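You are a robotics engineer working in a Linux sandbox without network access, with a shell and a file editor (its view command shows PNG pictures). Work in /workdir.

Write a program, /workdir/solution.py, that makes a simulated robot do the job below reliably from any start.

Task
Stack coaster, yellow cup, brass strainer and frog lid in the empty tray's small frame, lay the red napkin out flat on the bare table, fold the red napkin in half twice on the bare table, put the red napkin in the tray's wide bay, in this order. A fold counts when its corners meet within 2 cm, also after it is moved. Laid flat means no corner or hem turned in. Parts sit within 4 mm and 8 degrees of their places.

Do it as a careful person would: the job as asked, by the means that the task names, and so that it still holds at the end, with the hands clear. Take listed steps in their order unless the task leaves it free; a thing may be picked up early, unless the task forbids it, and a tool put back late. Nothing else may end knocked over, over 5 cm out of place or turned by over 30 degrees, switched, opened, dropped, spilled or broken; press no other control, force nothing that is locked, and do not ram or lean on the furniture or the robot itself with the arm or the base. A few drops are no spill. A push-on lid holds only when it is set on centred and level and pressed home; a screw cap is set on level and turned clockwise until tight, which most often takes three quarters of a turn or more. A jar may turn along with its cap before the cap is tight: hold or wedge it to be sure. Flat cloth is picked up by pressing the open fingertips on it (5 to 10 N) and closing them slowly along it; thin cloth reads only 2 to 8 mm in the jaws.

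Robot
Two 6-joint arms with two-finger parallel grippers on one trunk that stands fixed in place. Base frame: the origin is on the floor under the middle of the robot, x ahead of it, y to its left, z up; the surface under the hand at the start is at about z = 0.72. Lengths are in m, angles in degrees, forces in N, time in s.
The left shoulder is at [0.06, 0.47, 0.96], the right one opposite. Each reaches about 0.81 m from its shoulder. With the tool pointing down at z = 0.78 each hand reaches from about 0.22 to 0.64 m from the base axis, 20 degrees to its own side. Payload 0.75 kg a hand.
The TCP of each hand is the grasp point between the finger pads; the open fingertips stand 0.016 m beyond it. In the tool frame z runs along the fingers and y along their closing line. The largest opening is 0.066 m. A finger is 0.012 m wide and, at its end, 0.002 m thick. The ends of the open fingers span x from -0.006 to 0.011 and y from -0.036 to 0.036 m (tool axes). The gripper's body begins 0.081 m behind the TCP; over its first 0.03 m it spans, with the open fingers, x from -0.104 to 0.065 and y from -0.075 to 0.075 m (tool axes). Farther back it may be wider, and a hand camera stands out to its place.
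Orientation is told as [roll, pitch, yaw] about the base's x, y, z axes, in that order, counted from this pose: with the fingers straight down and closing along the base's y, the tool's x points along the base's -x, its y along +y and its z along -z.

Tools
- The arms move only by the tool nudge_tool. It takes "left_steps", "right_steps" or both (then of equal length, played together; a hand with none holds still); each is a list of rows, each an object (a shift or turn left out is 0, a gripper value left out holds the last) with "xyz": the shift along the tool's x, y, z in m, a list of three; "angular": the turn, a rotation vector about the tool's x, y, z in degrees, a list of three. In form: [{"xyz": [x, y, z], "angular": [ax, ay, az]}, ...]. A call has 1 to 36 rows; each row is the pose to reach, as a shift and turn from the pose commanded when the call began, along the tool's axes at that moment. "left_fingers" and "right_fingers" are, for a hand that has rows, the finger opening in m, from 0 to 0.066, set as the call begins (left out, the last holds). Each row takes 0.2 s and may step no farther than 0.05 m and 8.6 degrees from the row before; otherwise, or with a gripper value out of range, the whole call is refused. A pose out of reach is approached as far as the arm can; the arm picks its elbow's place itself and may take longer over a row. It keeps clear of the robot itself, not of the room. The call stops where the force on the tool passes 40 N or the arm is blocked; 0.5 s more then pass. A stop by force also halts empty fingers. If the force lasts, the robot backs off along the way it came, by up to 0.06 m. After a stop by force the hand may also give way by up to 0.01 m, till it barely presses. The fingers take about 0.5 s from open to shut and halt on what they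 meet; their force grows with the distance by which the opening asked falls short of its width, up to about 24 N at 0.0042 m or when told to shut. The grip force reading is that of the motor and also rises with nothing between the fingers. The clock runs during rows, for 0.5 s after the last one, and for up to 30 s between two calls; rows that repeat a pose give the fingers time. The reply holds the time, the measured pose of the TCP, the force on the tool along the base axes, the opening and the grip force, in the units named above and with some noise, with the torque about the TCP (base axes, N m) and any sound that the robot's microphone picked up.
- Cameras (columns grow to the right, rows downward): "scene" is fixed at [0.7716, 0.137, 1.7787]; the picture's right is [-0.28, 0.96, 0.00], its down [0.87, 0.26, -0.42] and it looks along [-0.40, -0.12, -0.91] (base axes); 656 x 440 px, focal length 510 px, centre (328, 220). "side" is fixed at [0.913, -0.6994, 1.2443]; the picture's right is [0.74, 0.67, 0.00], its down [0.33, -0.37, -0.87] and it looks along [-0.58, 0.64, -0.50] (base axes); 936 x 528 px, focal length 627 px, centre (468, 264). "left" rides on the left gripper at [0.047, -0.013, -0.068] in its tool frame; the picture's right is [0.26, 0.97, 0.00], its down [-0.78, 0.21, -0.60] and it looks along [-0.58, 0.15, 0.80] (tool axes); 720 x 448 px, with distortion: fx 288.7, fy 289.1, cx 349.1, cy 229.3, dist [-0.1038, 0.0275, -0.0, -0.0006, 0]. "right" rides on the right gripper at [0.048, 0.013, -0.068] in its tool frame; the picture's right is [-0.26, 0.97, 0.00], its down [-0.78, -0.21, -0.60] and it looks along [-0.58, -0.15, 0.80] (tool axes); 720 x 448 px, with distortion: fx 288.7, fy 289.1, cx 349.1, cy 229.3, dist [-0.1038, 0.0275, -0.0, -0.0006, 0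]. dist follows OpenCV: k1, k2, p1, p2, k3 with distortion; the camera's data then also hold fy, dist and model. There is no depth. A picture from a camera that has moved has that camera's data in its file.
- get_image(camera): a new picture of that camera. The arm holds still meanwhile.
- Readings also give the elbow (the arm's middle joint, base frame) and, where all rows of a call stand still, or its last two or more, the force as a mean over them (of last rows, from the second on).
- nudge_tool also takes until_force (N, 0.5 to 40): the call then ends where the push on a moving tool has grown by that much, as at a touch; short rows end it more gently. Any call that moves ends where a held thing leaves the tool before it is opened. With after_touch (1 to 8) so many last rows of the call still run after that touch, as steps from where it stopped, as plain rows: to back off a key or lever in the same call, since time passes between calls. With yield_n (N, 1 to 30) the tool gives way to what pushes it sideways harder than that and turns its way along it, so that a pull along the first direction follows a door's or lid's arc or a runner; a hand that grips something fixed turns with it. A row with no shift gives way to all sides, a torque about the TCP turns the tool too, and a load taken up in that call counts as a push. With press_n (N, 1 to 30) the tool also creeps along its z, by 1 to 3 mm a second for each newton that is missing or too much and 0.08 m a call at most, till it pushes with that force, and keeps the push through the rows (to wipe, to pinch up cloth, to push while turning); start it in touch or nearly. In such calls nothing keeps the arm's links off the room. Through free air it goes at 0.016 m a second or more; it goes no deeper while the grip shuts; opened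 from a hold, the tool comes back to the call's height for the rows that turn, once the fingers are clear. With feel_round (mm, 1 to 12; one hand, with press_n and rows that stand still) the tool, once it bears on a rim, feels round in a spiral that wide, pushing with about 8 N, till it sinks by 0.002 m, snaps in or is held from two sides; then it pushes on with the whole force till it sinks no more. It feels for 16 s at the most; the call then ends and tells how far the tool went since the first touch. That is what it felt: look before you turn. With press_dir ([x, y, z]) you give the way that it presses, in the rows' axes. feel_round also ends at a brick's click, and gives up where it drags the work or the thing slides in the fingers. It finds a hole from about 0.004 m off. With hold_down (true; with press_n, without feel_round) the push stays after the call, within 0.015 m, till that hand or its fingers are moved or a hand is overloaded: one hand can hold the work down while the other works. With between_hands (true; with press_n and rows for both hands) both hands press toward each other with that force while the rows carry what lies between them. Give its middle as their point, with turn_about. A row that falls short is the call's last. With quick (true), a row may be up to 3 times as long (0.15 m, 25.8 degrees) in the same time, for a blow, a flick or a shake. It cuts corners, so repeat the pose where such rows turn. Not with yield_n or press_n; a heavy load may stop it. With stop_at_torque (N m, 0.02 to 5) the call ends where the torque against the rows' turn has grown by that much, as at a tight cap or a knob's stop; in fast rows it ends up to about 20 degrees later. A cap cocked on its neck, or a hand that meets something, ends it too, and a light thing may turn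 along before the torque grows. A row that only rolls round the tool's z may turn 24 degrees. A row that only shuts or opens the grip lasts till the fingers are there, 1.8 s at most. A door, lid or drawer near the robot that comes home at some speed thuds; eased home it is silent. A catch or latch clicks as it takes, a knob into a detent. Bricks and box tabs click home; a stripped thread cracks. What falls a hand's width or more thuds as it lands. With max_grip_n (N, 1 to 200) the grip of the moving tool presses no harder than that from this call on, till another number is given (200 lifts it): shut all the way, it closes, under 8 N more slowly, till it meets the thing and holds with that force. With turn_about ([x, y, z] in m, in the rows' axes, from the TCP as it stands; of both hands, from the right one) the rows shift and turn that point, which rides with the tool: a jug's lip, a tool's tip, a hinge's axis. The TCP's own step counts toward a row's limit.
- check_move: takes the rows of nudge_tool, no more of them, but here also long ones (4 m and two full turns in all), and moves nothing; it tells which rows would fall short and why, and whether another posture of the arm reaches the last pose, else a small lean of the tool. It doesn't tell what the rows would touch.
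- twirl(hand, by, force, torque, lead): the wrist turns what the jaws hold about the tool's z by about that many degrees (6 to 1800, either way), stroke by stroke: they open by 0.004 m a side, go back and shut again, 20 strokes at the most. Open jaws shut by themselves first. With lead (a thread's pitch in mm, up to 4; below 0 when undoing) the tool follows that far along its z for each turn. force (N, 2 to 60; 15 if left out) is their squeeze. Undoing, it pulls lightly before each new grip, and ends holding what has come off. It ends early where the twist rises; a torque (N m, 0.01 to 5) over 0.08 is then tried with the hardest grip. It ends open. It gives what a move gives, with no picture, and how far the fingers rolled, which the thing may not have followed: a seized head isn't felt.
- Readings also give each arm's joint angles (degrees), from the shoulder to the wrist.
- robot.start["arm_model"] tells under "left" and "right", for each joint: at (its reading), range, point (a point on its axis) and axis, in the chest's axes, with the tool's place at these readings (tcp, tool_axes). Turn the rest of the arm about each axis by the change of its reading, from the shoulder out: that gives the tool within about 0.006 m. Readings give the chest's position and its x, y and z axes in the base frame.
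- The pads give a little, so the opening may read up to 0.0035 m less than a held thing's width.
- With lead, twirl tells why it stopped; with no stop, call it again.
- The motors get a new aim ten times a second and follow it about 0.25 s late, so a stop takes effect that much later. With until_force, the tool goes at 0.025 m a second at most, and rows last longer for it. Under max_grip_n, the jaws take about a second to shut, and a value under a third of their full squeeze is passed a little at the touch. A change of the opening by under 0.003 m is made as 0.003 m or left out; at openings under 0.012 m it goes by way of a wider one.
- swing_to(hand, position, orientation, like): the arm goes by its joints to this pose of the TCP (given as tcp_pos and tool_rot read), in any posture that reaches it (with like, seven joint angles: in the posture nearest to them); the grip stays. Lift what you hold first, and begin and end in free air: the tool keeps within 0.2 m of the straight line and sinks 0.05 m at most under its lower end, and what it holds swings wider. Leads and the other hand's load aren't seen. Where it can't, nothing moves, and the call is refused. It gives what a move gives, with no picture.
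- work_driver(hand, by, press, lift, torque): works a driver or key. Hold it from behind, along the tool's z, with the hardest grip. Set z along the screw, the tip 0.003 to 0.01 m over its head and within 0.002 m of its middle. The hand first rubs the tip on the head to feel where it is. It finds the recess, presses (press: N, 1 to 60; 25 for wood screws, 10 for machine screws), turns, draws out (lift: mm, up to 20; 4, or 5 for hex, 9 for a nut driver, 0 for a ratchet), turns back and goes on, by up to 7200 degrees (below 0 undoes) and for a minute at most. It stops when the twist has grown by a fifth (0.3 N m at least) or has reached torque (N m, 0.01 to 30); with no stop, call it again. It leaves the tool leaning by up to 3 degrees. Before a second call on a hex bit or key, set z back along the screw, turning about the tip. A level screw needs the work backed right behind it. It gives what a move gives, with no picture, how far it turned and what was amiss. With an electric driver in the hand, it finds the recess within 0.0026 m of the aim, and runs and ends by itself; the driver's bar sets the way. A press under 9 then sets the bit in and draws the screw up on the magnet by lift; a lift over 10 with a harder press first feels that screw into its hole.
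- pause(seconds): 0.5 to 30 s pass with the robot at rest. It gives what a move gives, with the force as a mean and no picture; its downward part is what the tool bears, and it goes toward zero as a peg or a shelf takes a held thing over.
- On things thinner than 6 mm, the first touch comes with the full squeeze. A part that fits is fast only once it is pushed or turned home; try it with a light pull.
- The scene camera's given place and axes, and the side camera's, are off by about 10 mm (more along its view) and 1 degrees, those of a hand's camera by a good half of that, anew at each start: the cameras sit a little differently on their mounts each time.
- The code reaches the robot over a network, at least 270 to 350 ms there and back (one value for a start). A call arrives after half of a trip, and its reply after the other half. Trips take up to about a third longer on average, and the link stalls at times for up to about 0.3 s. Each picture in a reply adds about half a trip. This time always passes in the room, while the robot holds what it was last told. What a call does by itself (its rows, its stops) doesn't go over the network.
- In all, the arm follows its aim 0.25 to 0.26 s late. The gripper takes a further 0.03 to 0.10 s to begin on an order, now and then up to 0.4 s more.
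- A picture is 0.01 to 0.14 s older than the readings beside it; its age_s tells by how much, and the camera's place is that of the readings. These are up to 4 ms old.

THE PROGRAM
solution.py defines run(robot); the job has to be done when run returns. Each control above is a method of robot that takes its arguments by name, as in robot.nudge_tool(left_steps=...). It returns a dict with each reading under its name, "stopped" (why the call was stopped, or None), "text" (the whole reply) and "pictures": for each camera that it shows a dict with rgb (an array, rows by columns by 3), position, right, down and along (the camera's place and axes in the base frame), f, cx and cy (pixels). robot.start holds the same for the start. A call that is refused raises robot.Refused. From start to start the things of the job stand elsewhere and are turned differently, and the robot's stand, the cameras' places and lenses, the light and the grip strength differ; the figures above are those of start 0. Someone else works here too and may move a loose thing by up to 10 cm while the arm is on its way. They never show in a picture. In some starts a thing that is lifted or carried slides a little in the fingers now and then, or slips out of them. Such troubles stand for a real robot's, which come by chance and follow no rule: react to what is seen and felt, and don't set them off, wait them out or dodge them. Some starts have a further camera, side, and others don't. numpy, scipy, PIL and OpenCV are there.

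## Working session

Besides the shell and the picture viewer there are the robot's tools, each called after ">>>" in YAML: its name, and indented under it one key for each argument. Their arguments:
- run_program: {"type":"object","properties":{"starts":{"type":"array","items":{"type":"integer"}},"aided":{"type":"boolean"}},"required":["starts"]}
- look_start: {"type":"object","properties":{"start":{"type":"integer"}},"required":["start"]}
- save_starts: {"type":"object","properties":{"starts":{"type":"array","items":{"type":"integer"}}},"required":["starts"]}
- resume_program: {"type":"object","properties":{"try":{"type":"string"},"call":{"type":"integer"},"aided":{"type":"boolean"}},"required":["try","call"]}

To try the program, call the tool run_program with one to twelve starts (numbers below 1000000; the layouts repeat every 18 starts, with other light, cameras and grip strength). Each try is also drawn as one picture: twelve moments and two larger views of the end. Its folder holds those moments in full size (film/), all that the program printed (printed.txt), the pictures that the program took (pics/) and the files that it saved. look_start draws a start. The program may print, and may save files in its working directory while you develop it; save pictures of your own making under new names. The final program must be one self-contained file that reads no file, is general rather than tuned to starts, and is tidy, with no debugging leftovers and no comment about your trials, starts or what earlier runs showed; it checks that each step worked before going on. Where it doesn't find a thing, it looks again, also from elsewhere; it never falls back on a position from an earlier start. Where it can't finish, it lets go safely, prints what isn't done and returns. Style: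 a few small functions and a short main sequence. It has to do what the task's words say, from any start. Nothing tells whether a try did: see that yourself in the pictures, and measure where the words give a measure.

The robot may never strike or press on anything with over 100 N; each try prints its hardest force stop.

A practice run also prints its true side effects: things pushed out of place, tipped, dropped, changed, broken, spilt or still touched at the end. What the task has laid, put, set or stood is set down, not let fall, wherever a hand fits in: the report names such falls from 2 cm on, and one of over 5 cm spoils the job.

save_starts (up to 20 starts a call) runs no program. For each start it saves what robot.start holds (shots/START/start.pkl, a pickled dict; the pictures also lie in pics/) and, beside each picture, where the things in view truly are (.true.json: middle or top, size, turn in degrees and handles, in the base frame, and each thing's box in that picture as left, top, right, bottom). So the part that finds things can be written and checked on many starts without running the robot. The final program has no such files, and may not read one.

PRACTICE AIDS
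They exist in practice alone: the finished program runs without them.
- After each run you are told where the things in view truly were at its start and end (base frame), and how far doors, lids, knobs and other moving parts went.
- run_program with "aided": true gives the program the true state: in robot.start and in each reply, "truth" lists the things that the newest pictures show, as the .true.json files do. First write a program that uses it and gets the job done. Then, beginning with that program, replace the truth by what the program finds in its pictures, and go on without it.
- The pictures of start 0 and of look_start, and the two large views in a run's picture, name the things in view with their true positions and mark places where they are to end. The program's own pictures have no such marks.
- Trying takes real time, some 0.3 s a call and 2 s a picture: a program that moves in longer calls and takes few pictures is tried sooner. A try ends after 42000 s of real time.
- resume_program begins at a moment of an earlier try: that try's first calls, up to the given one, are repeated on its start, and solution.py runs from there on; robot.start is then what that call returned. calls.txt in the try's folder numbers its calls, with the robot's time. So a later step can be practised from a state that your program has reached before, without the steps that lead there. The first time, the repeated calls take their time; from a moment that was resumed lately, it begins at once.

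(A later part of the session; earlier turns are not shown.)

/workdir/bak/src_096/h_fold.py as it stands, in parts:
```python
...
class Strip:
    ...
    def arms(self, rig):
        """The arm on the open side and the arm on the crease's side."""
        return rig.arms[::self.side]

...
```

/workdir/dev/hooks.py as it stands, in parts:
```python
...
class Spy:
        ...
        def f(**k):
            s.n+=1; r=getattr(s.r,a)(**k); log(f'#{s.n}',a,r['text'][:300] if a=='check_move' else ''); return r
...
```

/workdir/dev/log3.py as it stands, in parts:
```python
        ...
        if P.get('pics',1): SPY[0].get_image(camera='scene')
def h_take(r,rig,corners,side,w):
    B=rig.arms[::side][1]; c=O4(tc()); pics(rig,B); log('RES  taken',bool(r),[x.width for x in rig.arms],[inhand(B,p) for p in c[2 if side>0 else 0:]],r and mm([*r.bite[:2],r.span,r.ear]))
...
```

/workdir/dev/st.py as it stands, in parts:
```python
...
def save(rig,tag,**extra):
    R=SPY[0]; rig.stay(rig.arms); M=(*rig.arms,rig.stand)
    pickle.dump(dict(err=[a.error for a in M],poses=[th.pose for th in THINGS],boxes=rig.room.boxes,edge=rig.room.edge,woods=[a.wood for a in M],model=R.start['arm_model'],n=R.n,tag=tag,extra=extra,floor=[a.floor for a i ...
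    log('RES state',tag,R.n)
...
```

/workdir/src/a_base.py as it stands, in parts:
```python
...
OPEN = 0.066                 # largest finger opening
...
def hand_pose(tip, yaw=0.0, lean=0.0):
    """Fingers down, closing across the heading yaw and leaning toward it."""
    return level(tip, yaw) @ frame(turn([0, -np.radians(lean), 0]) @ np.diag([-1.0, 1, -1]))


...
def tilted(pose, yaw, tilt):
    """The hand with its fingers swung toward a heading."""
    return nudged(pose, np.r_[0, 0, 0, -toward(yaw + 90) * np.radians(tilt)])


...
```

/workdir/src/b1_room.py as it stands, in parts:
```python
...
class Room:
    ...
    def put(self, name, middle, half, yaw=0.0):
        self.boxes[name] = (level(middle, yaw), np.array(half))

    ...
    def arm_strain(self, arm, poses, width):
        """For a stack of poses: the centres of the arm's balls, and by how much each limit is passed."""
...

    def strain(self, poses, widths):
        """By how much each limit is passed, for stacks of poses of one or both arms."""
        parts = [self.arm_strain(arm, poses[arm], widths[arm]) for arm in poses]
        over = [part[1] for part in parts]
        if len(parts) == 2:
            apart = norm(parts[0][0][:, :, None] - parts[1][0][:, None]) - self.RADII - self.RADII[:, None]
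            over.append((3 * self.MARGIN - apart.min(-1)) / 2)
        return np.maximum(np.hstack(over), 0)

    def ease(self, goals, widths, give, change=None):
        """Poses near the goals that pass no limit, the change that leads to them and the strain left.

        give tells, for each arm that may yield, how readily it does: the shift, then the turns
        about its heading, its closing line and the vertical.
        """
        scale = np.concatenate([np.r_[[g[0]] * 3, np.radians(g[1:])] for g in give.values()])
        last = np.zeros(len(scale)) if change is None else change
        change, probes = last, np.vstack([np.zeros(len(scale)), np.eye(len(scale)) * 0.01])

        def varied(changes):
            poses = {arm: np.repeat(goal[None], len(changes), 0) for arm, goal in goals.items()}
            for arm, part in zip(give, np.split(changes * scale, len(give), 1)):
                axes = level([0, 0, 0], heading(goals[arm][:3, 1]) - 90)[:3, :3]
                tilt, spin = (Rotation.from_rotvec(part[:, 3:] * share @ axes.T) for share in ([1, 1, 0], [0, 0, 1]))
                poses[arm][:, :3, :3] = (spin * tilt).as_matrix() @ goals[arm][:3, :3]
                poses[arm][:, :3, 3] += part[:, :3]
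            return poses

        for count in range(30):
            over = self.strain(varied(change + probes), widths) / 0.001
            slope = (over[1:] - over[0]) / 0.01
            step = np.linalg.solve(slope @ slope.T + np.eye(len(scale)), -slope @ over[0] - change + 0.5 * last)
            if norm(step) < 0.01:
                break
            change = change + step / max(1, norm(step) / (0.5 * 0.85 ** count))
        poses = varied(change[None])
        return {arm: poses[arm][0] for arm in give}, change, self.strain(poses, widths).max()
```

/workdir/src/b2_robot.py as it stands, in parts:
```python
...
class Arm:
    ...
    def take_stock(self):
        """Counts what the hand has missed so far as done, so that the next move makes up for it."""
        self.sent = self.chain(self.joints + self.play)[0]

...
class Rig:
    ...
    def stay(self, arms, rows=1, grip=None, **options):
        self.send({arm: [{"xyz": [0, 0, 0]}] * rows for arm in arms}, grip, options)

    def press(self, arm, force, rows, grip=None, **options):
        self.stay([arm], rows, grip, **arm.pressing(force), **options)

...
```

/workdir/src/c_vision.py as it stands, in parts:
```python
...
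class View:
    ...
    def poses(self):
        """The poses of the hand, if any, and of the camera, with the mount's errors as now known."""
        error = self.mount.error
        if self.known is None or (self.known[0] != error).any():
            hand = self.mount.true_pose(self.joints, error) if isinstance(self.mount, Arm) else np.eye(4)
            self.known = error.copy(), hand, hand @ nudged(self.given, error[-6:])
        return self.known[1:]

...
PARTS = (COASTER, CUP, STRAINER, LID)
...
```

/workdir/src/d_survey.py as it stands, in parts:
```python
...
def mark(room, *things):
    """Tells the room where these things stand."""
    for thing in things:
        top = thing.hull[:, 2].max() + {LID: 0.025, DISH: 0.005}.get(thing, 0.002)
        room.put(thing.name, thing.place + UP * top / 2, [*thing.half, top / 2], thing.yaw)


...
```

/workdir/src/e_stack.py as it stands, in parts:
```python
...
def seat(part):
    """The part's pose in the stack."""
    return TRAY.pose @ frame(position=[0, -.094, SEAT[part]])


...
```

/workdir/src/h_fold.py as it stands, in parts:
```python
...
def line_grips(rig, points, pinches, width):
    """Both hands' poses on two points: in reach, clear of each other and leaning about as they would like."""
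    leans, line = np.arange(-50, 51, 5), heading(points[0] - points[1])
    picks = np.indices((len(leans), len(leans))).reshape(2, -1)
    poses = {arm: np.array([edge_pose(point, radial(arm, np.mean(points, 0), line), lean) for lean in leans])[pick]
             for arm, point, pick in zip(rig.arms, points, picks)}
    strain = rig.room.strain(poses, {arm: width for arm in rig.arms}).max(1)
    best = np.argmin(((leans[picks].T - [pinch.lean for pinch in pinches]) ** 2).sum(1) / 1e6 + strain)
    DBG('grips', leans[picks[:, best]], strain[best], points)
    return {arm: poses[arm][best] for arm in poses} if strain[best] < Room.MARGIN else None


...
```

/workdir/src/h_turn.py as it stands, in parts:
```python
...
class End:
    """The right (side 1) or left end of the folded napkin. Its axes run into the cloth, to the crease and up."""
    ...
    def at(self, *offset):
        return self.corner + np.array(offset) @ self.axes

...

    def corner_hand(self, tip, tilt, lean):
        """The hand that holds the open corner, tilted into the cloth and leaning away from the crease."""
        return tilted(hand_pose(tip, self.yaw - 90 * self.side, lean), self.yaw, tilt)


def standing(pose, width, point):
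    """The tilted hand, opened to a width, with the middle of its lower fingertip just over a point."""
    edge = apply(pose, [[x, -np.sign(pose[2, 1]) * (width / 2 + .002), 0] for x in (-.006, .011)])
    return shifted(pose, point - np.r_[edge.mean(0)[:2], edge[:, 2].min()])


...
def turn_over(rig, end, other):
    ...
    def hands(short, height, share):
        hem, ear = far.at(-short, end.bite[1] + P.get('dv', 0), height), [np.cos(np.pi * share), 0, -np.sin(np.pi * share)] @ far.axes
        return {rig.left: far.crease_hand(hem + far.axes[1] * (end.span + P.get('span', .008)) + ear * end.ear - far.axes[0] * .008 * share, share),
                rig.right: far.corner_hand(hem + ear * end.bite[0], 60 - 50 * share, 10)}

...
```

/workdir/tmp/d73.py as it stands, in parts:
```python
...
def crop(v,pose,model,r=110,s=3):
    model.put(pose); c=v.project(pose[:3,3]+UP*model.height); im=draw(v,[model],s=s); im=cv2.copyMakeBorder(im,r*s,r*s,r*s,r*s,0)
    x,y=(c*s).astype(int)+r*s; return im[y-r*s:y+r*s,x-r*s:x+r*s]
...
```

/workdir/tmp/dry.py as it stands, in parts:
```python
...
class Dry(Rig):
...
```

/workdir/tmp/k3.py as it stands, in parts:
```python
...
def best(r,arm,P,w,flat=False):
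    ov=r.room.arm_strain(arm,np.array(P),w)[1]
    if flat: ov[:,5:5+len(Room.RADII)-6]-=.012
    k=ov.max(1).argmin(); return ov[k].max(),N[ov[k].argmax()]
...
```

View /workdir/runs/203_start87/film.png

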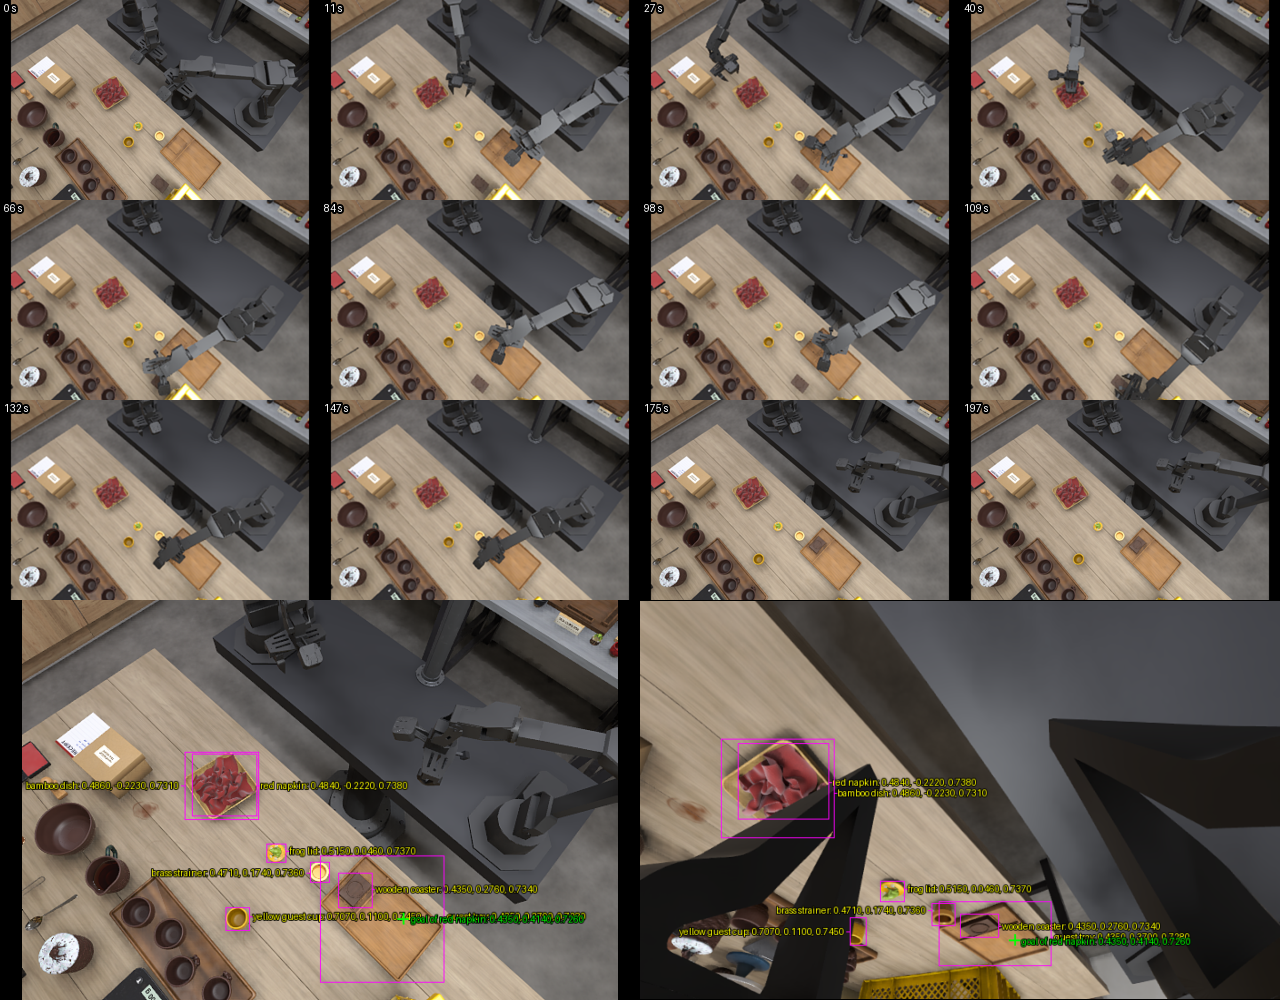

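```bash
cd /workdir
for s in 79 80 82 86 88; do echo "== $s"; sed -n '/^RES state t1/,$p' runs/203_start$s/dev.txt | sed '/^RES state t2/q' | grep ^RES | cut -c1-250; done
```

```text
== 79
RES state t1 394
RES  overview 0.0362 [138, 287] 0 0.92 [125, 275, 120, 280] (0.53, 0.738)
RES  overview 0.0362 [138, 287] 0 0.92 [125, 275, 120, 280] (0.53, 0.738)
RES end 1 [440, -108] 89 [[272, -12, 1], [286, -7, 9], [11, -15, 11], [-2, -5, 7]]
RES  crease [-14, 123]
RES  pinched 0.002 hd-91 t40>-34 [5, 101, 7] moved [[1, -2, -1], [1, -4, -1]]
RES  sight ([-6, -17], [[16, 1, 9], [4, 6, 6]])
RES  slide hd-0 t53>90 [94, 44, -50] [-10, 63, 12] [[6, 4, 6], [-6, 8, 4]]
RES  slide hd0 t53>91 [95, 42, -47] [26, 61, 5] [[6, 3, 3], [-8, 9, 3]]
RES  slide hd-1 t53>89 [87, 43, -39] [24, 18, 2] [[15, 2, 26], [6, 4, 31]]
RES hookerr Traceback (most recent call last):
RES  sight ([-19, -8], [[9, -4, 1], [-6, -1, 4]])
RES  far [453, 16] c [[-9, -4, 1], [6, -1, 4], [-75, 18, 117], [-82, 19, 124]] tips [[-68, 120, 98], [-69, 24, 93]] ['hd8 t32>-34', 'hd0 t27>69'] [0.002, 0.002]
RES  sight ([-3, 0], [[12, -3, 1], [-3, 0, 4]])
RES  far [454, 19] c [[-12, -3, 1], [4, 0, 3], [-37, 16, 72], [-42, 15, 80]] tips [[-36, 121, 53], [-34, 20, 47]] ['hd39 t32>-35', 'hd0 t18>57'] [0.002, 0.002]
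RES  sight ([0, 3], [[11, -6, 1], [-5, -3, 3]])
RES  far [451, 19] c [[-11, -6, 1], [5, -2, 4], [-28, 17, 51], [-33, 15, 61]] tips [[-30, 122, 28], [-29, 19, 27]] ['hd55 t32>-35', 'hd0 t14>45'] [0.002, 0.002]
RES  off [456, 16] [[2, -8, 1], [-2, 8, 3], [-5, -34, 53], [-6, -39, 63]] tip [-10, -34, 28]
RES  off [456, 15] [[2, -8, 1], [-2, 8, 6], [-10, -27, 40], [-12, -29, 54]] tip [-9, -33, 29]
RES  STRAIN 18.1 ['hd-1 t15>41']
RES fold_again Trouble no clear way for the arms
RES Trouble no clear way for the arms
== 80
RES state t1 237
RES  overview 0.0378 [146, 286] 0 0.9 [132, 275, 136, 279] (0.52, 0.734)
RES  overview 0.0378 [146, 286] 0 0.9 [132, 275, 136, 279] (0.52, 0.734)
RES end 1 [452, -104] 90 [[282, 1, 1], [275, 2, 6], [-1, -1, 10], [6, 2, 7]]
RES  crease [-6, 136]
RES  pinched 0.0022 hd-90 t32>-20 [14, 113, 3] moved [[4, -6, 1], [4, -6, 0]]
RES  sight ([-2, -12], [[3, 6, 10], [11, 9, 6]])
RES  slide hd-0 t57>90 [95, 48, -49] [-9, 63, 10] [[-5, 9, 8], [3, 12, 6]]
RES  slide hd1 t57>90 [97, 45, -47] [24, 63, 5] [[-6, 23, 1], [2, 23, 3]]
RES  slide hd-0 t57>90 [89, 47, -38] [25, 15, 3] [[1, 15, 28], [9, 11, 1]]
RES hookerr Traceback (most recent call last):
RES  sight ([-12, 1], [[-5, 3, 1], [2, 5, 6]])
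RES  far [449, 12] c [[4, 3, 1], [-3, 5, 5], [-79, 33, 128], [-166, 148, 22]] tips [[-70, 139, 97], [-69, 20, 94]] ['hd8 t32>-35', 'hd1 t27>67'] [0.0018, 0.0014]
RES  sight ([1, 2], [[-5, 1, 1], [2, 3, 5]])
RES  far [448, 11] c [[5, 1, 1], [-2, 3, 5], [-40, 30, 81], [-148, 116, 22]] tips [[-38, 138, 52], [-35, 18, 45]] ['hd38 t32>-35', 'hd0 t18>58'] [0.0018, 0.0014]
RES  sight ([0, 0], [[-5, 1, 1], [2, 3, 5]])
RES  far [448, 11] c [[5, 0, 1], [-1, 2, 6], [-34, 35, 61], [-143, 111, 22]] tips [[-31, 139, 29], [-29, 18, 27]] ['hd55 t31>-35', 'hd0 t14>44'] [0.0022, 0.0014]
RES  off [447, 12] [[1, 4, 1], [-1, -4, 6], [-20, -42, 64], [-117, -147, 23]] tip [-3, -40, 28]
RES  off [447, 13] [[1, 3, 1], [-1, -3, 4], [-7, 14, 4], [-117, -147, 22]] tip [-3, -40, 28]
RES  STRAIN 10.5 ['hd-1 t14>41']
RES fold_again Trouble no clear way for the arms
RES Trouble no clear way for the arms
== 82
RES state t1 255
RES  overview 0.0366 [138, 288] 1 0.92 [137, 273, 127, 279] (0.51, 0.737)
RES  overview 0.0366 [138, 288] 0 0.92 [137, 273, 127, 279] (0.51, 0.737)
RES end 1 [447, -209] 90 [[271, -6, 1], [283, -9, 6], [11, -7, 10], [-2, -2, 1]]
RES  crease [-22, 124]
RES  pinched 0.0 hd-89 t55>-53 [0, 104, 22] moved [[3, -4, 0], [3, -4, 0]]
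RES hookerr Traceback (most recent call last):
RES F2 False 3D 282 xy 282 [[-3, 129, 1], [1, 141, 6], [4, -128, 10], [-2, -141, 1]]
RES state t2 272
== 86
RES state t1 228
RES  overview 0.0365 [139, 287] 0 0.91 [136, 273, 125, 282] (0.51, 0.737)
RES  overview 0.0365 [139, 287] 0 0.91 [138, 270, 127, 282] (0.51, 0.737)
RES end 1 [446, -59] 89 [[276, -6, 1], [286, -8, 7], [7, -5, 9], [0, -3, 7]]
RES  crease [-18, 128]
RES  pinched 0.0027 hd-90 t37>-19 [1, 106, 7] moved [[0, -1, 0], [-2, 2, -2]]
RES  sight ([-7, -5], [[11, 1, 8], [3, 5, 5]])
RES  slide hd0 t46>110 [65, 52, -17] [-10, 61, 13] [[3, 4, 7], [-5, 9, 4]]
RES  slide hd-1 t48>113 [64, 55, -12] [25, 63, 4] [[9, 5, 5], [-2, 33, 2]]
RES  slide hd-1 t47>110 [60, 58, -7] [26, 17, 3] [[23, 3, 40], [21, 2, 2]]
RES hookerr Traceback (most recent call last):
RES  sight ([-33, -5], [[8, 3, 1], [-1, 0, 7]])
RES  far [460, 72] c [[-8, 4, 1], [2, 0, 7], [-77, 28, 112], [-134, 57, 43]] tips [[-73, 116, 98], [-70, 21, 92]] ['hd9 t32>-35', 'hd0 t27>67'] [0.002, 0.0015]
RES  sight ([-1, 0], [[9, 5, 1], [-1, 1, 7]])
RES  far [461, 73] c [[-9, 4, 1], [1, 1, 7], [-43, 22, 66], [-56, 28, 22]] tips [[-39, 120, 54], [-39, 15, 46]] ['hd38 t32>-35', 'hd0 t19>57'] [0.002, 0.0015]
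RES  sight ([0, 0], [[8, 3, 1], [-2, 0, 7]])
RES  far [460, 72] c [[-8, 3, 1], [2, 0, 7], [-36, 23, 48], [-69, 28, 32]] tips [[-33, 120, 27], [-34, 15, 28]] ['hd53 t31>-34', 'hd1 t19>41'] [0.002, 0.0015]
RES  off [459, 69] [[-2, -5, 1], [2, 5, 8], [-22, -35, 46], [-38, -58, 33]] tip [-13, -31, 27]
RES  off [458, 69] [[-2, -5, 1], [2, 5, 8], [-20, -41, 36], [-37, -58, 33]] tip [-11, -32, 25]
RES  off [458, 69] [[-2, -5, 1], [2, 5, 7], [-36, -11, 38], [-41, -55, 33]] tip [-9, 2, 25]
RES  overview 0.0169 [131, 145] -1 0.9 [136, 118, 134, 129] (0.25, 0.768)
RES F2 True 3D 76 xy 72 [[11, 23, 1], [15, 33, 7], [0, -30, 5], [-27, -26, 32]]
RES state t2 278
== 88
RES state t1 434
RES  overview 0.0374 [144, 287] -1 0.9 [131, 279, 132, 270] (0.5, 0.735)
RES  overview 0.0374 [144, 287] -1 0.9 [131, 279, 132, 270] (0.5, 0.735)
RES end 1 [447, -209] 88 [[285, 8, 1], [274, -1, 10], [4, -6, 10], [8, -6, 6]]
RES  crease [-10, 132]
RES  pinched 0.0018 hd-92 t49>-53 [10, 112, 8] moved [[1, -2, 0], [1, -2, 1]]
RES  sight ([-3, -8], [[7, 1, 10], [11, 0, 7]])
RES  slide hd-1 t46>109 [63, 56, -27] [-9, 61, 12] [[1, -3, 9], [5, -2, 6]]
RES  slide hd-1 t46>109 [65, 55, -25] [23, 63, 5] [[-1, 17, 2], [4, 18, 3]]
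RES  slide hd-2 t47>109 [60, 60, -19] [25, 16, 3] [[10, 0, 32], [9, -1, 10]]
RES hookerr Traceback (most recent call last):
RES  sight ([-22, -14], [[-7, 17, 1], [11, 1, 5]])
RES  far [468, 24] c [[5, 16, 1], [-14, 0, 4], [-78, 30, 126], [-158, 106, 14]] tips [[-71, 124, 104], [-70, 22, 93]] ['hd9 t32>-35', 'hd1 t27>68'] [0.0018, 0.0015]
RES  sight ([2, -21], [[-8, 37, 1], [11, 21, 4]])
RES  far [490, 22] c [[11, 37, 1], [-6, 20, 5], [-34, 23, 78], [-149, 106, 3]] tips [[-37, 123, 53], [-33, 21, 45]] ['hd38 t32>-36', 'hd0 t18>57'] [0.0018, 0.0015]
RES  sight ([-3, 10], [[-8, 27, 1], [9, 10, 5]])
RES  far [480, 24] c [[8, 27, 1], [-9, 10, 5], [-26, 21, 60], [-148, 90, 13]] tips [[-30, 122, 30], [-28, 20, 27]] ['hd55 t32>-34', 'hd0 t14>45'] [0.0018, 0.0015]
RES  off [462, 24] [[-9, 8, 1], [9, -9, 5], [13, -39, 63], [-80, -150, 6]] tip [16, -41, 28]
RES  off [462, 25] [[-9, 8, 1], [9, -8, 1], [20, -42, 42], [-80, -150, 6]] tip [17, -40, 28]
RES  STRAIN 6.5 ['hd1 t21>39']
RES  off [462, 25] [[-9, 8, 1], [9, -8, 1], [23, -15, 36], [-80, -152, 6]] tip [35, -13, 36]
RES  STRAIN 6.6 ['hd-0 t23>37']
RES  overview 0.0211 [159, 166] 0 0.8 [137, 154, 128, 118] (0.3, 0.755)
RES F2 False 3D 174 xy 174 [[5, 55, 1], [23, 38, 1], [38, 12, 35], [-66, -104, 6]]
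RES state t2 484
```

```bash
cd /workdir && cat > tmp/ev.py <<'EOF'
import sys,glob,re
from PIL import Image,ImageDraw
import numpy as np
# ev.py RUN 'starts' 'event' 'which occurrences' camera offset cols box gamma: the picture of a camera next to log events
run,starts,ev,which,cam=sys.argv[1:6]; off=int(sys.argv[6]); cols=int(sys.argv[7]); box=eval(sys.argv[8]) if len(sys.argv)>8 else None; g=float(sys.argv[9]) if len(sys.argv)>9 else .75
ims=[]
for s in starts.split():
    d=f'runs/{run}_start{s}'; L=open(d+'/dev.txt').read().split('\n'); F=sorted([f for f in glob.glob(d+'/pics/*.png') if '/000_' not in f],key=lambda f:int(f.split('/')[-1].split('_')[0]))
    pl=[i for i,l in enumerate(L) if re.match(r'#\d+ pic',l)]; F=F[-len(pl):]; C=[(i,f) for i,f in zip(pl,F) if re.search(cam,f.split('/')[-1])]
    E=[i for i,l in enumerate(L) if re.match(r'RES +'+ev,l)]
    for w in map(int,which.split()):
        if w>=len(E) or -w>len(E): ims.append(None); continue
        k=sum(i<E[w] for i,_ in C)-1+off; ims.append((s,C[k][1]) if 0<=k<len(C) else None)
f0=[x for x in ims if x][0][1]; b=box or (0,0,*Image.open(f0).size); w=1500//cols; h=w*(b[3]-b[1])//(b[2]-b[0]); W=Image.new('RGB',(w*cols,h*((len(ims)+cols-1)//cols)))
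for i,x in enumerate(ims):
    if not x: continue
    m=Image.fromarray(((np.asarray(Image.open(x[1]).convert('RGB').crop(box).resize((w,h),Image.LANCZOS))/255.)**g*255).astype('uint8')); ImageDraw.Draw(m).text((3,3),x[0]+':'+x[1].split('/')[-1][:-4],fill=(0,255,0)); W.paste(m,(i%cols*w,i//cols*h))
W.save('tmp/v.png')
EOF
python3 tmp/ev.py 203 '79 80 86 88' slide '0 1 2' right 1 3 '(120,0,620,350)'
```

```text
(no output)
```

View /workdir/tmp/v.png

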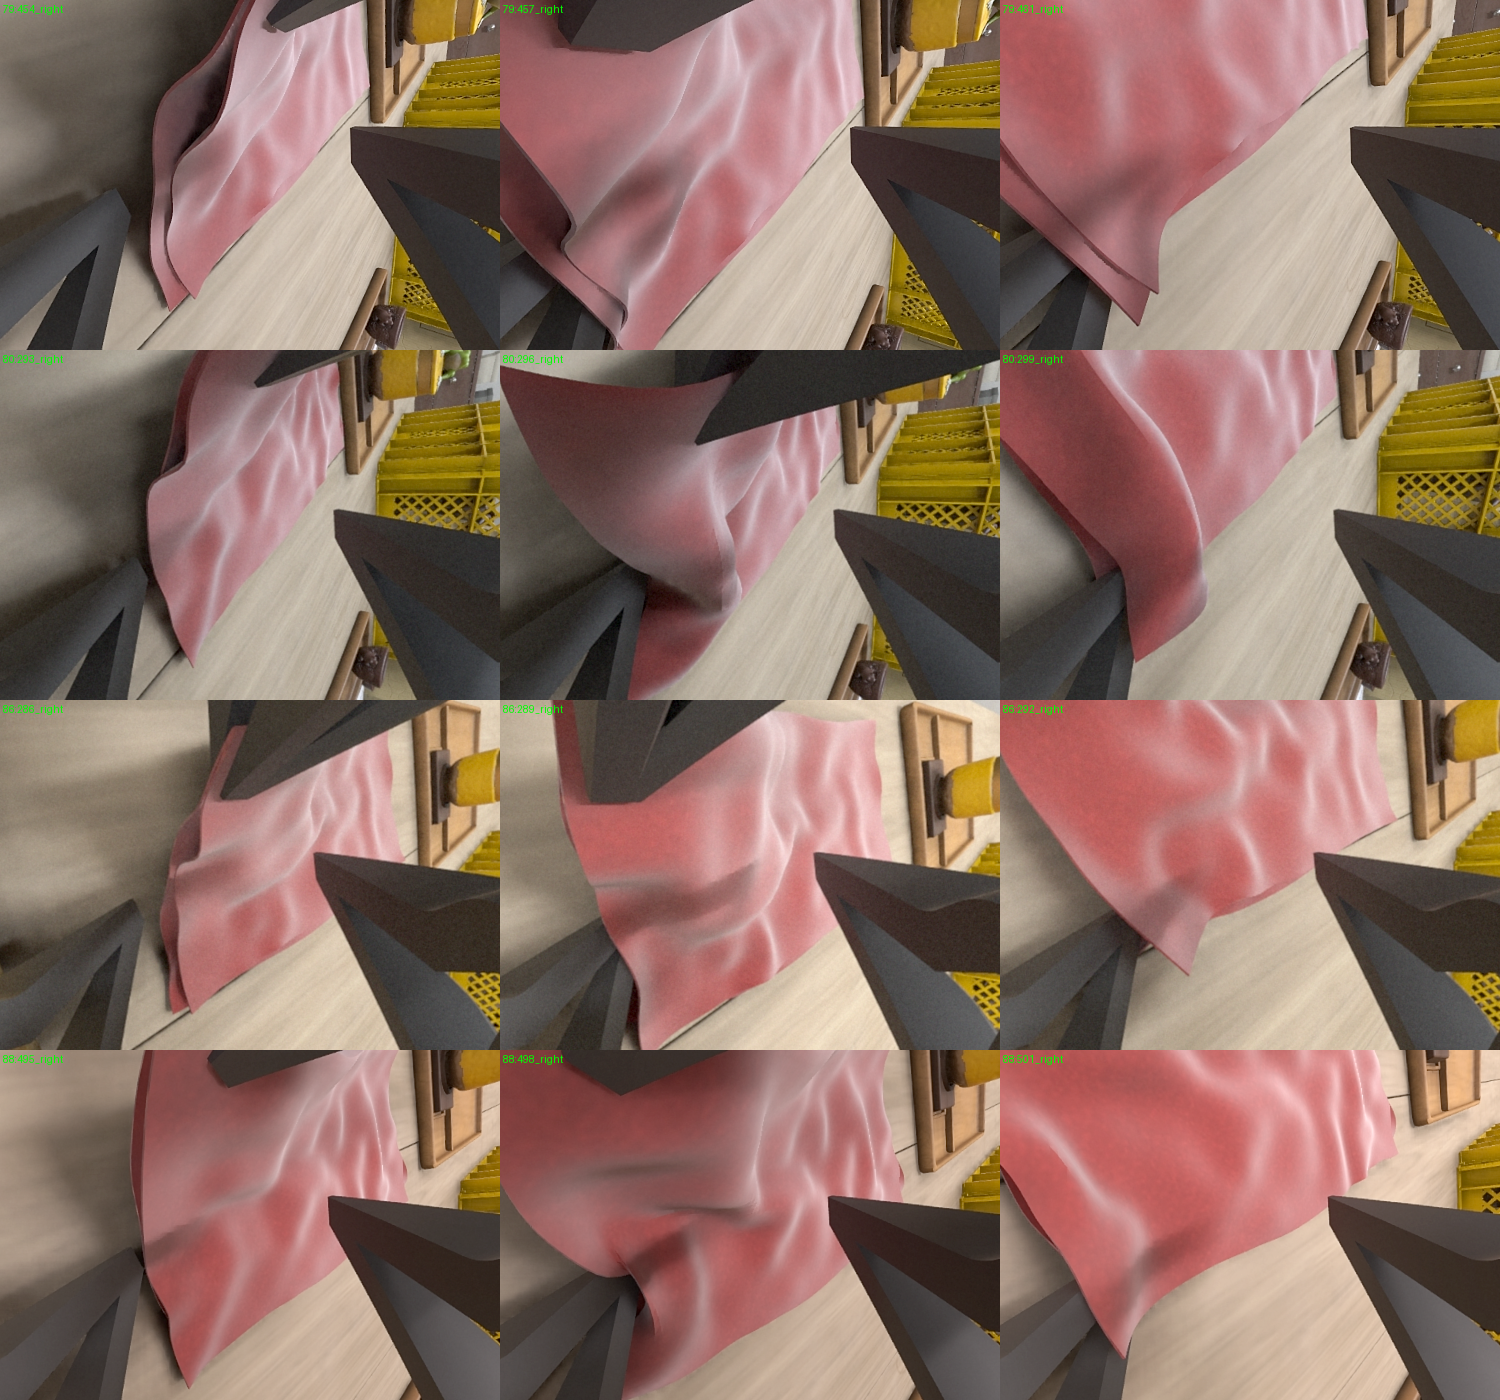

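```bash
cd /workdir && grep -B14 "RES  STRAIN 18" runs/203_start79/dev.txt | cut -c1-330;  grep -B10 "RES  STRAIN 10" runs/203_start80/dev.txt | cut -c1-300; grep -A4 hookerr runs/203_start80/dev.txt | head -8; echo; grep -B22 "RES  pinched" runs/203_start82/dev.txt | cut -c1-220
```

```text
#430 t=791.7 rt=1269 4 {} l:[0.3309, 0.0018, 0.7617][-31.0, -0.5, 59.4] F[6.9, 0.7, 3.1] w0.002 r:[0.4251, -0.0075, 0.7624][9.1, -10.0, -1.6] F[-13.8, -12.2, 1.5] w0.002  
   miss l [ 3.7  1.4 -0.1]
   miss r [-1.5  1.  -1.4]
#431 pic {'camera': 'side'}
RES  far [451, 19] c [[-11, -6, 1], [5, -2, 4], [-28, 17, 51], [-33, 15, 61]] tips [[-30, 122, 28], [-29, 19, 27]] ['hd55 t32>-35', 'hd0 t14>45'] [0.002, 0.002]
#432 t=794.8 rt=1279 1 {'left_fingers': 0.024} l:[0.3387, 0.0069, 0.7603][-30.6, -0.5, 60.5] F[0.2, 1.8, 1.1] w0.0242  ['left_mean force: [-0.71, 2.4, 0.3]', "left hand out of reach, approached as far as the arm can: row 1 (row 1: the arm can't take that pose from this posture; short by 0.0 m and 3.0 degrees)", 'right_mean force
   ease 0.0 ['hd56 t32>-33']
#433 t=796.9 rt=1284 6 {} l:[0.2865, 0.0034, 0.7975][-31.5, -0.5, 60.6] F[3.5, -9.1, -5.7] w0.0242  
   miss l [-27.6 -13.4  -2.8]
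#434 pic {'camera': 'side'}
RES  off [456, 16] [[2, -8, 1], [-2, 8, 3], [-5, -34, 53], [-6, -39, 63]] tip [-10, -34, 28]
#435 t=799.5 rt=1292 1 {'right_fingers': 0.018} r:[0.4402, -0.015, 0.7647][9.3, -10.8, -3.1] F[-3.8, -4.1, 0.3] w0.0179  ['left_mean force: [3.44, -7.53, -5.64]', 'right_mean force: [-2.01, -2.88, 0.14]']
#436 pic {'camera': 'side'}
RES  off [456, 15] [[2, -8, 1], [-2, 8, 6], [-10, -27, 40], [-12, -29, 54]] tip [-9, -33, 29]
RES  STRAIN 18.1 ['hd-1 t15>41']
RES  far [448, 11] c [[5, 0, 1], [-1, 2, 6], [-34, 35, 61], [-143, 111, 22]] tips [[-31, 139, 29], [-29, 18, 27]] ['hd55 t31>-35', 'hd0 t14>44'] [0.0022, 0.0014]
#275 t=508.9 rt=871 1 {'left_fingers': 0.024} l:[0.2872, -0.0222, 0.7616][-30.1, 2.3, 56.5] F[0.4, -1.5, 3.3] w0.0241  ['left_mean force: [0.73, 0.21, 3.1]', 'right_mean force: [-7.47, -7.49, 2.19]']
   ease 0.2 ['hd49 t22>-61']
#276 t=510.9 rt=876 5 {} l:[0.2557, -0.0204, 0.8031][-20.1, 9.4, 47.9] F[1.0, -3.0, -6.1] w0.0241  
   miss l [-13.9  -6.9  -2. ]
#277 pic {'camera': 'side'}
RES  off [447, 12] [[1, 4, 1], [-1, -4, 6], [-20, -42, 64], [-117, -147, 23]] tip [-3, -40, 28]
#278 t=512.6 rt=880 1 {'right_fingers': 0.018} r:[0.4395, -0.0366, 0.7634][8.7, -9.6, -6.6] F[-5.7, -6.2, 2.1] w0.0176  ['left_mean force: [0.13, -1.67, -5.78]', 'right_mean force: [-5.25, -6.12, 1.79]']
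#279 pic {'camera': 'side'}
RES  off [447, 13] [[1, 3, 1], [-1, -3, 4], [-7, 14, 4], [-117, -147, 22]] tip [-3, -40, 28]
RES  STRAIN 10.5 ['hd-1 t14>41']
RES hookerr Traceback (most recent call last):
  File "solution.py", line 1887, in g
    try: after(r,*a,**k)
         ~~~~~^^^^^^^^^^
TypeError: h_take() takes 5 positional arguments but 6 were given

   ease 0.0 ['hd0 t30>90']
#259 t=497.6 rt=803 23 {'max_grip_n': 200, 'right_fingers': 0.066} r:[0.4427, -0.2489, 0.8114][29.0, -0.3, 5.3] F[1.8, 1.1, 3.6] w0.0655  
   miss r [-3.9  1.1 -6.7]
   ease 0.3 ['hd-86 t36>-78']
#260 t=504.2 rt=807 27 {'max_grip_n': 200, 'left_fingers': 0.045} l:[0.3246, -0.1592, 0.8142][-1.8, -35.2, -81.6] F[-4.0, 7.0, 2.9] w0.0445  
   miss l [ 2.3  1.3 -5.6]
#261 pic {'camera': 'left'}
RES  crease [-22, 124]
   ease 0.0 ['hd-90 t54>-52']
#262 t=507.6 rt=810 9 {} l:[0.3446, -0.1839, 0.7756][41.6, -32.2, -108.6] F[-2.7, 11.4, 6.1] w0.0445  
   miss l [-2.1  0.5 -3.5]
#263 t=508.9 rt=811 2 {} l:[0.3471, -0.1831, 0.7608][42.5, -32.0, -108.7] F[-2.7, 10.8, 6.0] w0.0445  
   miss l [-0.4  1.2 -0.6]
#264 t=510.5 rt=814 3 {} l:[0.3496, -0.1849, 0.751][42.5, -32.8, -108.8] F[-2.9, 12.1, 5.3] w0.0445  
   miss l [ 1.5 -0.6  1.3]
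#265 t=511.6 rt=816 1 {} l:[0.3577, -0.1852, 0.7542][42.6, -32.8, -108.9] F[-3.2, 13.0, 6.0] w0.0445  
   miss l [ 2.3 -0.9  4.8]
#266 t=513.1 rt=819 3 {'press_n': 3, 'press_dir': [0.4971411413847021, -0.6448902856987428, 0.5804887638482846], 'left_fingers': 0.045} l:[0.3582, -0.1846, 0.7471][42.6, -32.7, -108.7] F[-3.8, 10.6, 7.2] w0.0445  ['left_
#267 t=514.6 rt=823 3 {'press_n': 3, 'press_dir': [0.4979715744016549, -0.6456324466490305, 0.5789499589100284], 'left_fingers': 0.027} l:[0.359, -0.1856, 0.7482][43.0, -33.2, -108.8] F[-1.0, -0.4, 3.0] w0.0266  ['left_m
#268 t=516.1 rt=826 3 {'press_n': 3, 'press_dir': [0.5056058948933867, -0.6466417238725957, 0.571154234857919], 'left_fingers': 0.016} l:[0.3593, -0.1845, 0.7468][43.2, -33.3, -108.7] F[0.3, -1.1, 2.8] w0.0165  ['left_me
#269 t=517.6 rt=828 3 {'press_n': 3, 'press_dir': [0.5066870558443584, -0.6469276524256002, 0.5698708976311015], 'left_fingers': 0.0} l:[0.3582, -0.1833, 0.7428][43.0, -32.9, -108.8] F[-0.1, -3.4, 2.0] w0.0  ['left_mean 
#270 pic {'camera': 'side'}
RES  pinched 0.0 hd-89 t55>-53 [0, 104, 22] moved [[3, -4, 0], [3, -4, 0]]
```

```bash
cd /workdir && for s in 79 80 86 88; do echo == $s; sed -n '/^RES state t1/,$p' runs/203_start$s/dev.txt | sed -n '/hookerr/,/RES  off/p' | sed '/RES  off/q' | grep -E "^#[0-9]+ t|miss" | sed -E 's/rt=[0-9]+ //; s/\[.left_mean force[^]]*\]//' | cut -c1-250; done
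```

```text
== 79
#422 t=780.4 21 {} l:[0.3305, -0.1848, 0.8264][-8.0, -47.9, -34.6] F[0.4, 3.0, 3.4] w0.002 r:[0.4147, -0.1974, 0.8221][45.0, -6.1, -5.7] F[5.0, 2.8, -6.7] w0.002  
   miss l [8.8 2.1 3.5]
   miss r [-3.   3.   1.1]
#424 t=785.3 16 {} l:[0.3329, -0.038, 0.8303][-23.0, -20.2, 20.9] F[7.3, -10.0, -3.5] w0.002 r:[0.4214, -0.0533, 0.8262][24.3, -8.4, -3.6] F[-11.9, -9.1, 1.0] w0.002  
   miss l [ 6.3  5.4 -3.6]
   miss r [-6.5  2.  -3.9]
#427 t=788.9 8 {} l:[0.334, -0.0038, 0.7857][-29.9, -7.4, 46.9] F[4.9, -0.9, 2.9] w0.002 r:[0.4269, -0.0134, 0.7819][14.7, -9.5, -2.4] F[-12.9, -11.7, 2.2] w0.002  
   miss l [5.  0.5 3.9]
   miss r [-2.4  1.8  0.3]
#430 t=791.7 4 {} l:[0.3309, 0.0018, 0.7617][-31.0, -0.5, 59.4] F[6.9, 0.7, 3.1] w0.002 r:[0.4251, -0.0075, 0.7624][9.1, -10.0, -1.6] F[-13.8, -12.2, 1.5] w0.002  
   miss l [ 3.7  1.4 -0.1]
   miss r [-1.5  1.  -1.4]
#432 t=794.8 1 {'left_fingers': 0.024} l:[0.3387, 0.0069, 0.7603][-30.6, -0.5, 60.5] F[0.2, 1.8, 1.1] w0.0242  ', "left hand out of reach, approached as far as the arm can: row 1 (row 1: the arm can't take that pose from this posture; short by 0.0 m 
#433 t=796.9 6 {} l:[0.2865, 0.0034, 0.7975][-31.5, -0.5, 60.6] F[3.5, -9.1, -5.7] w0.0242  
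   miss l [-27.6 -13.4  -2.8]
== 80
#265 t=496.4 21 {} l:[0.3096, -0.1902, 0.8218][-7.7, -45.8, -36.7] F[-1.8, 12.6, 3.9] w0.0018 r:[0.4215, -0.2047, 0.8199][45.5, -2.2, -8.9] F[4.4, 3.4, -7.3] w0.0014  
   miss l [ 8.4  3.6 -1.8]
   miss r [-3.   1.3 -0.9]
#267 t=500.9 15 {} l:[0.303, -0.0545, 0.8304][-25.3, -18.4, 20.0] F[6.3, -11.6, -3.9] w0.0018 r:[0.4236, -0.0693, 0.8271][24.1, -7.1, -7.2] F[-9.0, -6.8, 1.7] w0.0014  
   miss l [ 2.6  3.2 -3.5]
   miss r [-4.3  2.7 -0.9]
#270 t=504.4 8 {} l:[0.3023, -0.0225, 0.7849][-30.9, -5.8, 44.8] F[2.9, -0.4, 3.4] w0.0018 r:[0.425, -0.0349, 0.7798][14.5, -7.8, -6.1] F[-9.3, -9.0, 3.2] w0.0014  
   miss l [ 3.3 -0.9  3.1]
   miss r [-3.   1.6 -0.7]
#273 t=507.2 4 {} l:[0.3021, -0.015, 0.7624][-30.2, 1.7, 57.6] F[2.7, 2.0, 3.1] w0.0022 r:[0.4257, -0.0277, 0.7626][8.8, -9.1, -5.4] F[-11.7, -9.4, 1.3] w0.0014  
   miss l [3.  1.8 0.6]
   miss r [-2.8  2.3 -0.7]
#275 t=508.9 1 {'left_fingers': 0.024} l:[0.2872, -0.0222, 0.7616][-30.1, 2.3, 56.5] F[0.4, -1.5, 3.3] w0.0241  ', 'right_mean force: [-7.47, -7.49, 2.19]']
#276 t=510.9 5 {} l:[0.2557, -0.0204, 0.8031][-20.1, 9.4, 47.9] F[1.0, -3.0, -6.1] w0.0241  
   miss l [-13.9  -6.9  -2. ]
== 86
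#256 t=504.5 21 {} l:[0.3278, -0.1567, 0.8264][0.2, -39.2, -39.5] F[-3.9, 15.1, 2.9] w0.002 r:[0.4376, -0.1655, 0.8249][47.2, -6.9, -7.4] F[6.9, 3.3, -6.2] w0.0015  
   miss l [ 2.9  3.1 -1.7]
   miss r [-3.7  0.8 -0.2]
#258 t=509.3 16 {} l:[0.3347, -0.0015, 0.8326][-26.1, -21.0, 19.5] F[7.1, -11.7, -3.8] w0.002 r:[0.4397, -0.0078, 0.8275][25.2, -7.6, -3.5] F[-9.5, -7.7, 1.1] w0.0015  
   miss l [ 3.3  0.5 -2.9]
   miss r [-3.3  2.2 -2.2]
#261 t=513.0 7 {} l:[0.3304, 0.0322, 0.7877][-31.9, -7.6, 42.9] F[2.4, -1.8, 4.0] w0.002 r:[0.4454, 0.0261, 0.7818][15.6, -7.8, -1.5] F[-11.0, -12.6, 2.2] w0.0015  
   miss l [-1.2 -1.9  5.1]
   miss r [ 2.5 -0.9  0.4]
#264 t=516.1 4 {} l:[0.3304, 0.038, 0.7613][-31.1, -0.9, 54.3] F[-2.5, 6.4, 4.0] w0.002 r:[0.444, 0.0312, 0.763][12.1, -11.7, -1.3] F[-0.8, 0.7, 2.8] w0.0015  
   miss l [-1.2 -0.6 -0.9]
   miss r [ 2.3 -1.1  0.1]
#266 t=518.5 1 {'left_fingers': 0.024} l:[0.3304, 0.0389, 0.7608][-30.8, -0.7, 54.6] F[-1.4, 3.9, 1.0] w0.024  ', 'right_mean force: [-0.07, 0.04, 2.73]']
#267 t=520.7 6 {} l:[0.302, 0.0474, 0.7991][-30.8, -0.6, 54.3] F[3.3, -7.5, -6.3] w0.024  
   miss l [-3.7 -1.5 -2. ]
== 88
#462 t=770.9 14 {} l:[0.3118, -0.1925, 0.8165][-1.5, -49.6, -43.8] F[4.2, -13.7, -5.5] w0.0018 r:[0.4391, -0.1969, 0.822][46.9, -2.7, -11.3] F[-0.3, -0.1, -6.1] w0.0018  
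   miss l [  2.9   4.2 -10.3]
   miss r [-0.5  1.  -1.1]
#464 t=775.7 16 {} l:[0.3324, -0.0482, 0.839][-25.6, -22.9, 18.1] F[6.7, -10.8, -4.6] w0.0018 r:[0.4445, -0.0478, 0.8281][26.1, -5.3, -8.2] F[-9.5, -6.0, 2.0] w0.0015  
   miss l [4.7 2.5 3.1]
   miss r [-5.9  1.8 -2.1]
#467 t=779.0 8 {} l:[0.3534, -0.0171, 0.7873][-32.3, -8.7, 42.1] F[4.8, -2.5, 2.1] w0.0018 r:[0.4663, -0.0105, 0.781][16.7, -6.3, -7.3] F[-13.2, -9.8, 2.2] w0.0015  
   miss l [5.4 0.5 4.4]
   miss r [-4.9  3.5 -0.8]
#470 t=781.5 4 {} l:[0.3447, -0.0079, 0.7645][-33.0, -1.6, 54.6] F[6.3, -1.2, 3.0] w0.0018 r:[0.4575, -0.0011, 0.7627][11.0, -6.9, -6.2] F[-14.9, -10.8, 1.8] w0.0015  
   miss l [7.  2.9 1.7]
   miss r [-3.5  3.4 -1.1]
#472 t=783.2 1 {'left_fingers': 0.024} l:[0.3215, -0.0197, 0.7626][-33.1, -1.0, 52.6] F[0.6, -2.0, 2.4] w0.0238  ', 'right_mean force: [-9.69, -9.78, 2.08]']
#473 t=785.2 6 {} l:[0.2778, -0.0168, 0.7989][-33.3, -0.6, 51.0] F[2.6, -9.8, -5.7] w0.0238  
   miss l [-19.4  -7.6  -4. ]
```

```bash
cd /workdir && python3 - <<'EOF'
p='src/b1_room.py'; s=open(p).read()
s=s.replace('''    def strain(self, poses, widths):
        """By how much each limit is passed, for stacks of poses of one or both arms."""
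        parts = [self.arm_strain(arm, poses[arm], widths[arm]) for arm in poses]
        over = [part[1] for part in parts]''','''    def strain(self, poses, widths, moving):
        """By how much the moving arms pass each limit, for stacks of poses of one or both arms."""
        parts = [self.arm_strain(arm, poses[arm], widths[arm]) for arm in poses]
        over = [part[1] for arm, part in zip(poses, parts) if arm in moving]''')
s=s.replace("varied(change + probes), widths)","varied(change + probes), widths, give)").replace("self.strain(poses, widths).max()","self.strain(poses, widths, give).max()")
open(p,'w').write(s)
p='src/h_fold.py'; s=open(p).read()
s=s.replace("{arm: width for arm in rig.arms}).max(1)","{arm: width for arm in rig.arms}, rig.arms).max(1)")
open(p,'w').write(s)
p='src/b2_robot.py'; s=open(p).read()
s=s.replace('''* rows for arm in arms}, grip, options)
''','''* rows for arm in arms}, grip, options)
        for arm in arms:
            arm.take_stock()
''')
open(p,'w').write(s)
p='src/h_turn.py'; s=open(p).read()
s=s.replace("P.get('span', .008)","P.get('span', -.008)")
s=s.replace('''    def corner_hand(self, tip, tilt, lean):
        """The hand that holds the open corner, tilted into the cloth and leaning away from the crease."""
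        return tilted(hand_pose(tip, self.yaw - 90 * self.side, lean), self.yaw, tilt)''','''    def corner_hand(self, tip, tilt, lean, roll=0):
        """The hand that holds the open corner, tilted into the cloth, leaning and rolled away from the crease."""
        return tilted(hand_pose(tip, self.yaw - (90 + roll) * self.side, lean), self.yaw, tilt)''')
open(p,'w').write(s)
EOF
sed -i 's/def h_take(r,rig,corners,side,w):/def h_take(r,rig,corners,side,*w):/' dev/log3.py; sed -i 's/R=SPY\[0\]; rig.stay(rig.arms); M=/R=SPY[0]; rig.send({a:[{"xyz":[0,0,0]}] for a in rig.arms},None,{}); M=/' dev/st.py
cat > tmp/u2.py <<'EOF'
from dry import *
for n,side,cy in ((0,1,-.11),(3,1,-.06),(9,1,-.21),(11,1,-.02),(0,-1,.02),(9,-1,-.02),(11,-1,.085)):
    r=Dry(n)
    for p in PARTS: p.put(seat(p)); mark(r.room,p)
    lifter,taker=r.arms[::side]; end=End([.455,cy],90*side,side); out=[]
    for h,ll in product((.055,.07),(5,20,35)):
        vM=.108-h*h/.22; A=tilted(hand_pose(end.at(.025 if side>0 else .04,vM,h+.004),end.yaw+180,ll),end.yaw-90*side,35)
        sa=r.room.arm_strain(lifter,A[None],0)[1].max()
        if sa>.004: continue
        O=list(product((57,53,49,45),(-30,-15,0,15),(0,15,30,45),np.arange(0,.045,.005)))
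        B=np.array([[standing(end.corner_hand(end.corner,t,l,ro),OPEN,end.at(u,vM-dv,.005)) for u in (-.02,.024)] for t,l,ro,dv in O]).reshape(-1,4,4)
        s=r.room.strain({lifter:np.repeat(A[None],len(B),0),taker:B},{lifter:0,taker:OPEN},[taker]).max(1).reshape(-1,2).max(1)
        ok=sorted([(round(o[3]*1000),o[2],-o[0],o[1]) for o,x in zip(O,s) if x<.002]); best={}
        for o in ok: best.setdefault(o[1],o)
        print(n,side,h,ll,round(vM*1000),list(best.values()))
EOF
python3 tmp/u2.py
```

```text
0 1 0.055 5 94 [(0, 15, -49, -15), (0, 30, -45, -15), (5, 0, -45, -30), (20, 45, -49, 0)]
0 1 0.055 20 94 [(0, 0, -45, -30), (0, 15, -49, -15), (0, 30, -53, 0), (0, 45, -49, 0)]
0 1 0.07 5 86 [(0, 0, -45, -30), (0, 15, -49, -15), (0, 30, -45, -15), (20, 45, -49, 0)]
0 1 0.07 20 86 [(0, 0, -45, -30), (0, 15, -49, -15), (0, 30, -53, 0), (0, 45, -49, 0)]
3 1 0.055 5 94 [(5, 0, -45, -30), (20, 45, -49, 0), (35, 30, -45, 0)]
3 1 0.055 20 94 [(0, 0, -45, -30), (0, 30, -53, 0), (0, 45, -49, 0), (5, 15, -49, 0)]
3 1 0.07 5 86 [(0, 0, -45, -30), (20, 45, -49, 0), (40, 30, -45, 0)]
3 1 0.07 20 86 [(0, 0, -45, -30), (0, 45, -49, 0), (30, 30, -45, 0)]
9 1 0.055 35 94 [(0, 15, -45, -15), (0, 30, -57, 0), (0, 45, -49, 0), (5, 0, -45, -30)]
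9 1 0.07 35 86 [(0, 15, -45, -15), (0, 30, -53, 0), (0, 45, -49, 0), (5, 0, -45, -30)]
11 1 0.055 5 94 [(0, 15, -49, -15), (0, 30, -57, 0), (5, 0, -45, -30), (20, 45, -49, 0)]
11 1 0.055 20 94 [(0, 0, -45, -30), (0, 15, -49, -15), (0, 30, -57, 0), (0, 45, -49, 0)]
11 1 0.07 5 86 [(0, 0, -45, -30), (0, 15, -49, -15), (0, 30, -57, 0), (20, 45, -49, 0)]
11 1 0.07 20 86 [(0, 0, -45, -30), (0, 15, -49, -15), (0, 30, -57, 0), (0, 45, -49, 0)]
0 -1 0.055 5 94 [(0, 0, -45, -30), (0, 15, -53, -30), (0, 30, -53, 0), (0, 45, -49, 0)]
0 -1 0.055 20 94 [(0, 15, -53, -30), (0, 30, -53, 0), (0, 45, -49, 0), (5, 0, -57, -30)]
0 -1 0.07 5 86 [(0, 0, -57, -30), (0, 15, -53, -30), (0, 30, -53, 0), (0, 45, -49, 0)]
0 -1 0.07 20 86 [(0, 0, -57, -30), (0, 15, -53, -30), (0, 30, -53, 0), (0, 45, -49, 0)]
9 -1 0.055 5 94 []
9 -1 0.07 5 86 []
11 -1 0.055 5 94 [(0, 0, -45, -30), (0, 15, -57, 0), (0, 30, -57, 0), (0, 45, -57, 0)]
11 -1 0.055 20 94 [(0, 15, -57, 0), (0, 30, -57, 0), (0, 45, -57, 0), (5, 0, -57, -30)]
11 -1 0.07 5 86 [(0, 0, -57, -30), (0, 15, -57, -15), (0, 30, -57, 0), (0, 45, -57, 0)]
11 -1 0.07 20 86 [(0, 0, -57, -30), (0, 15, -57, -15), (0, 30, -57, 0), (0, 45, -57, 0)]
```

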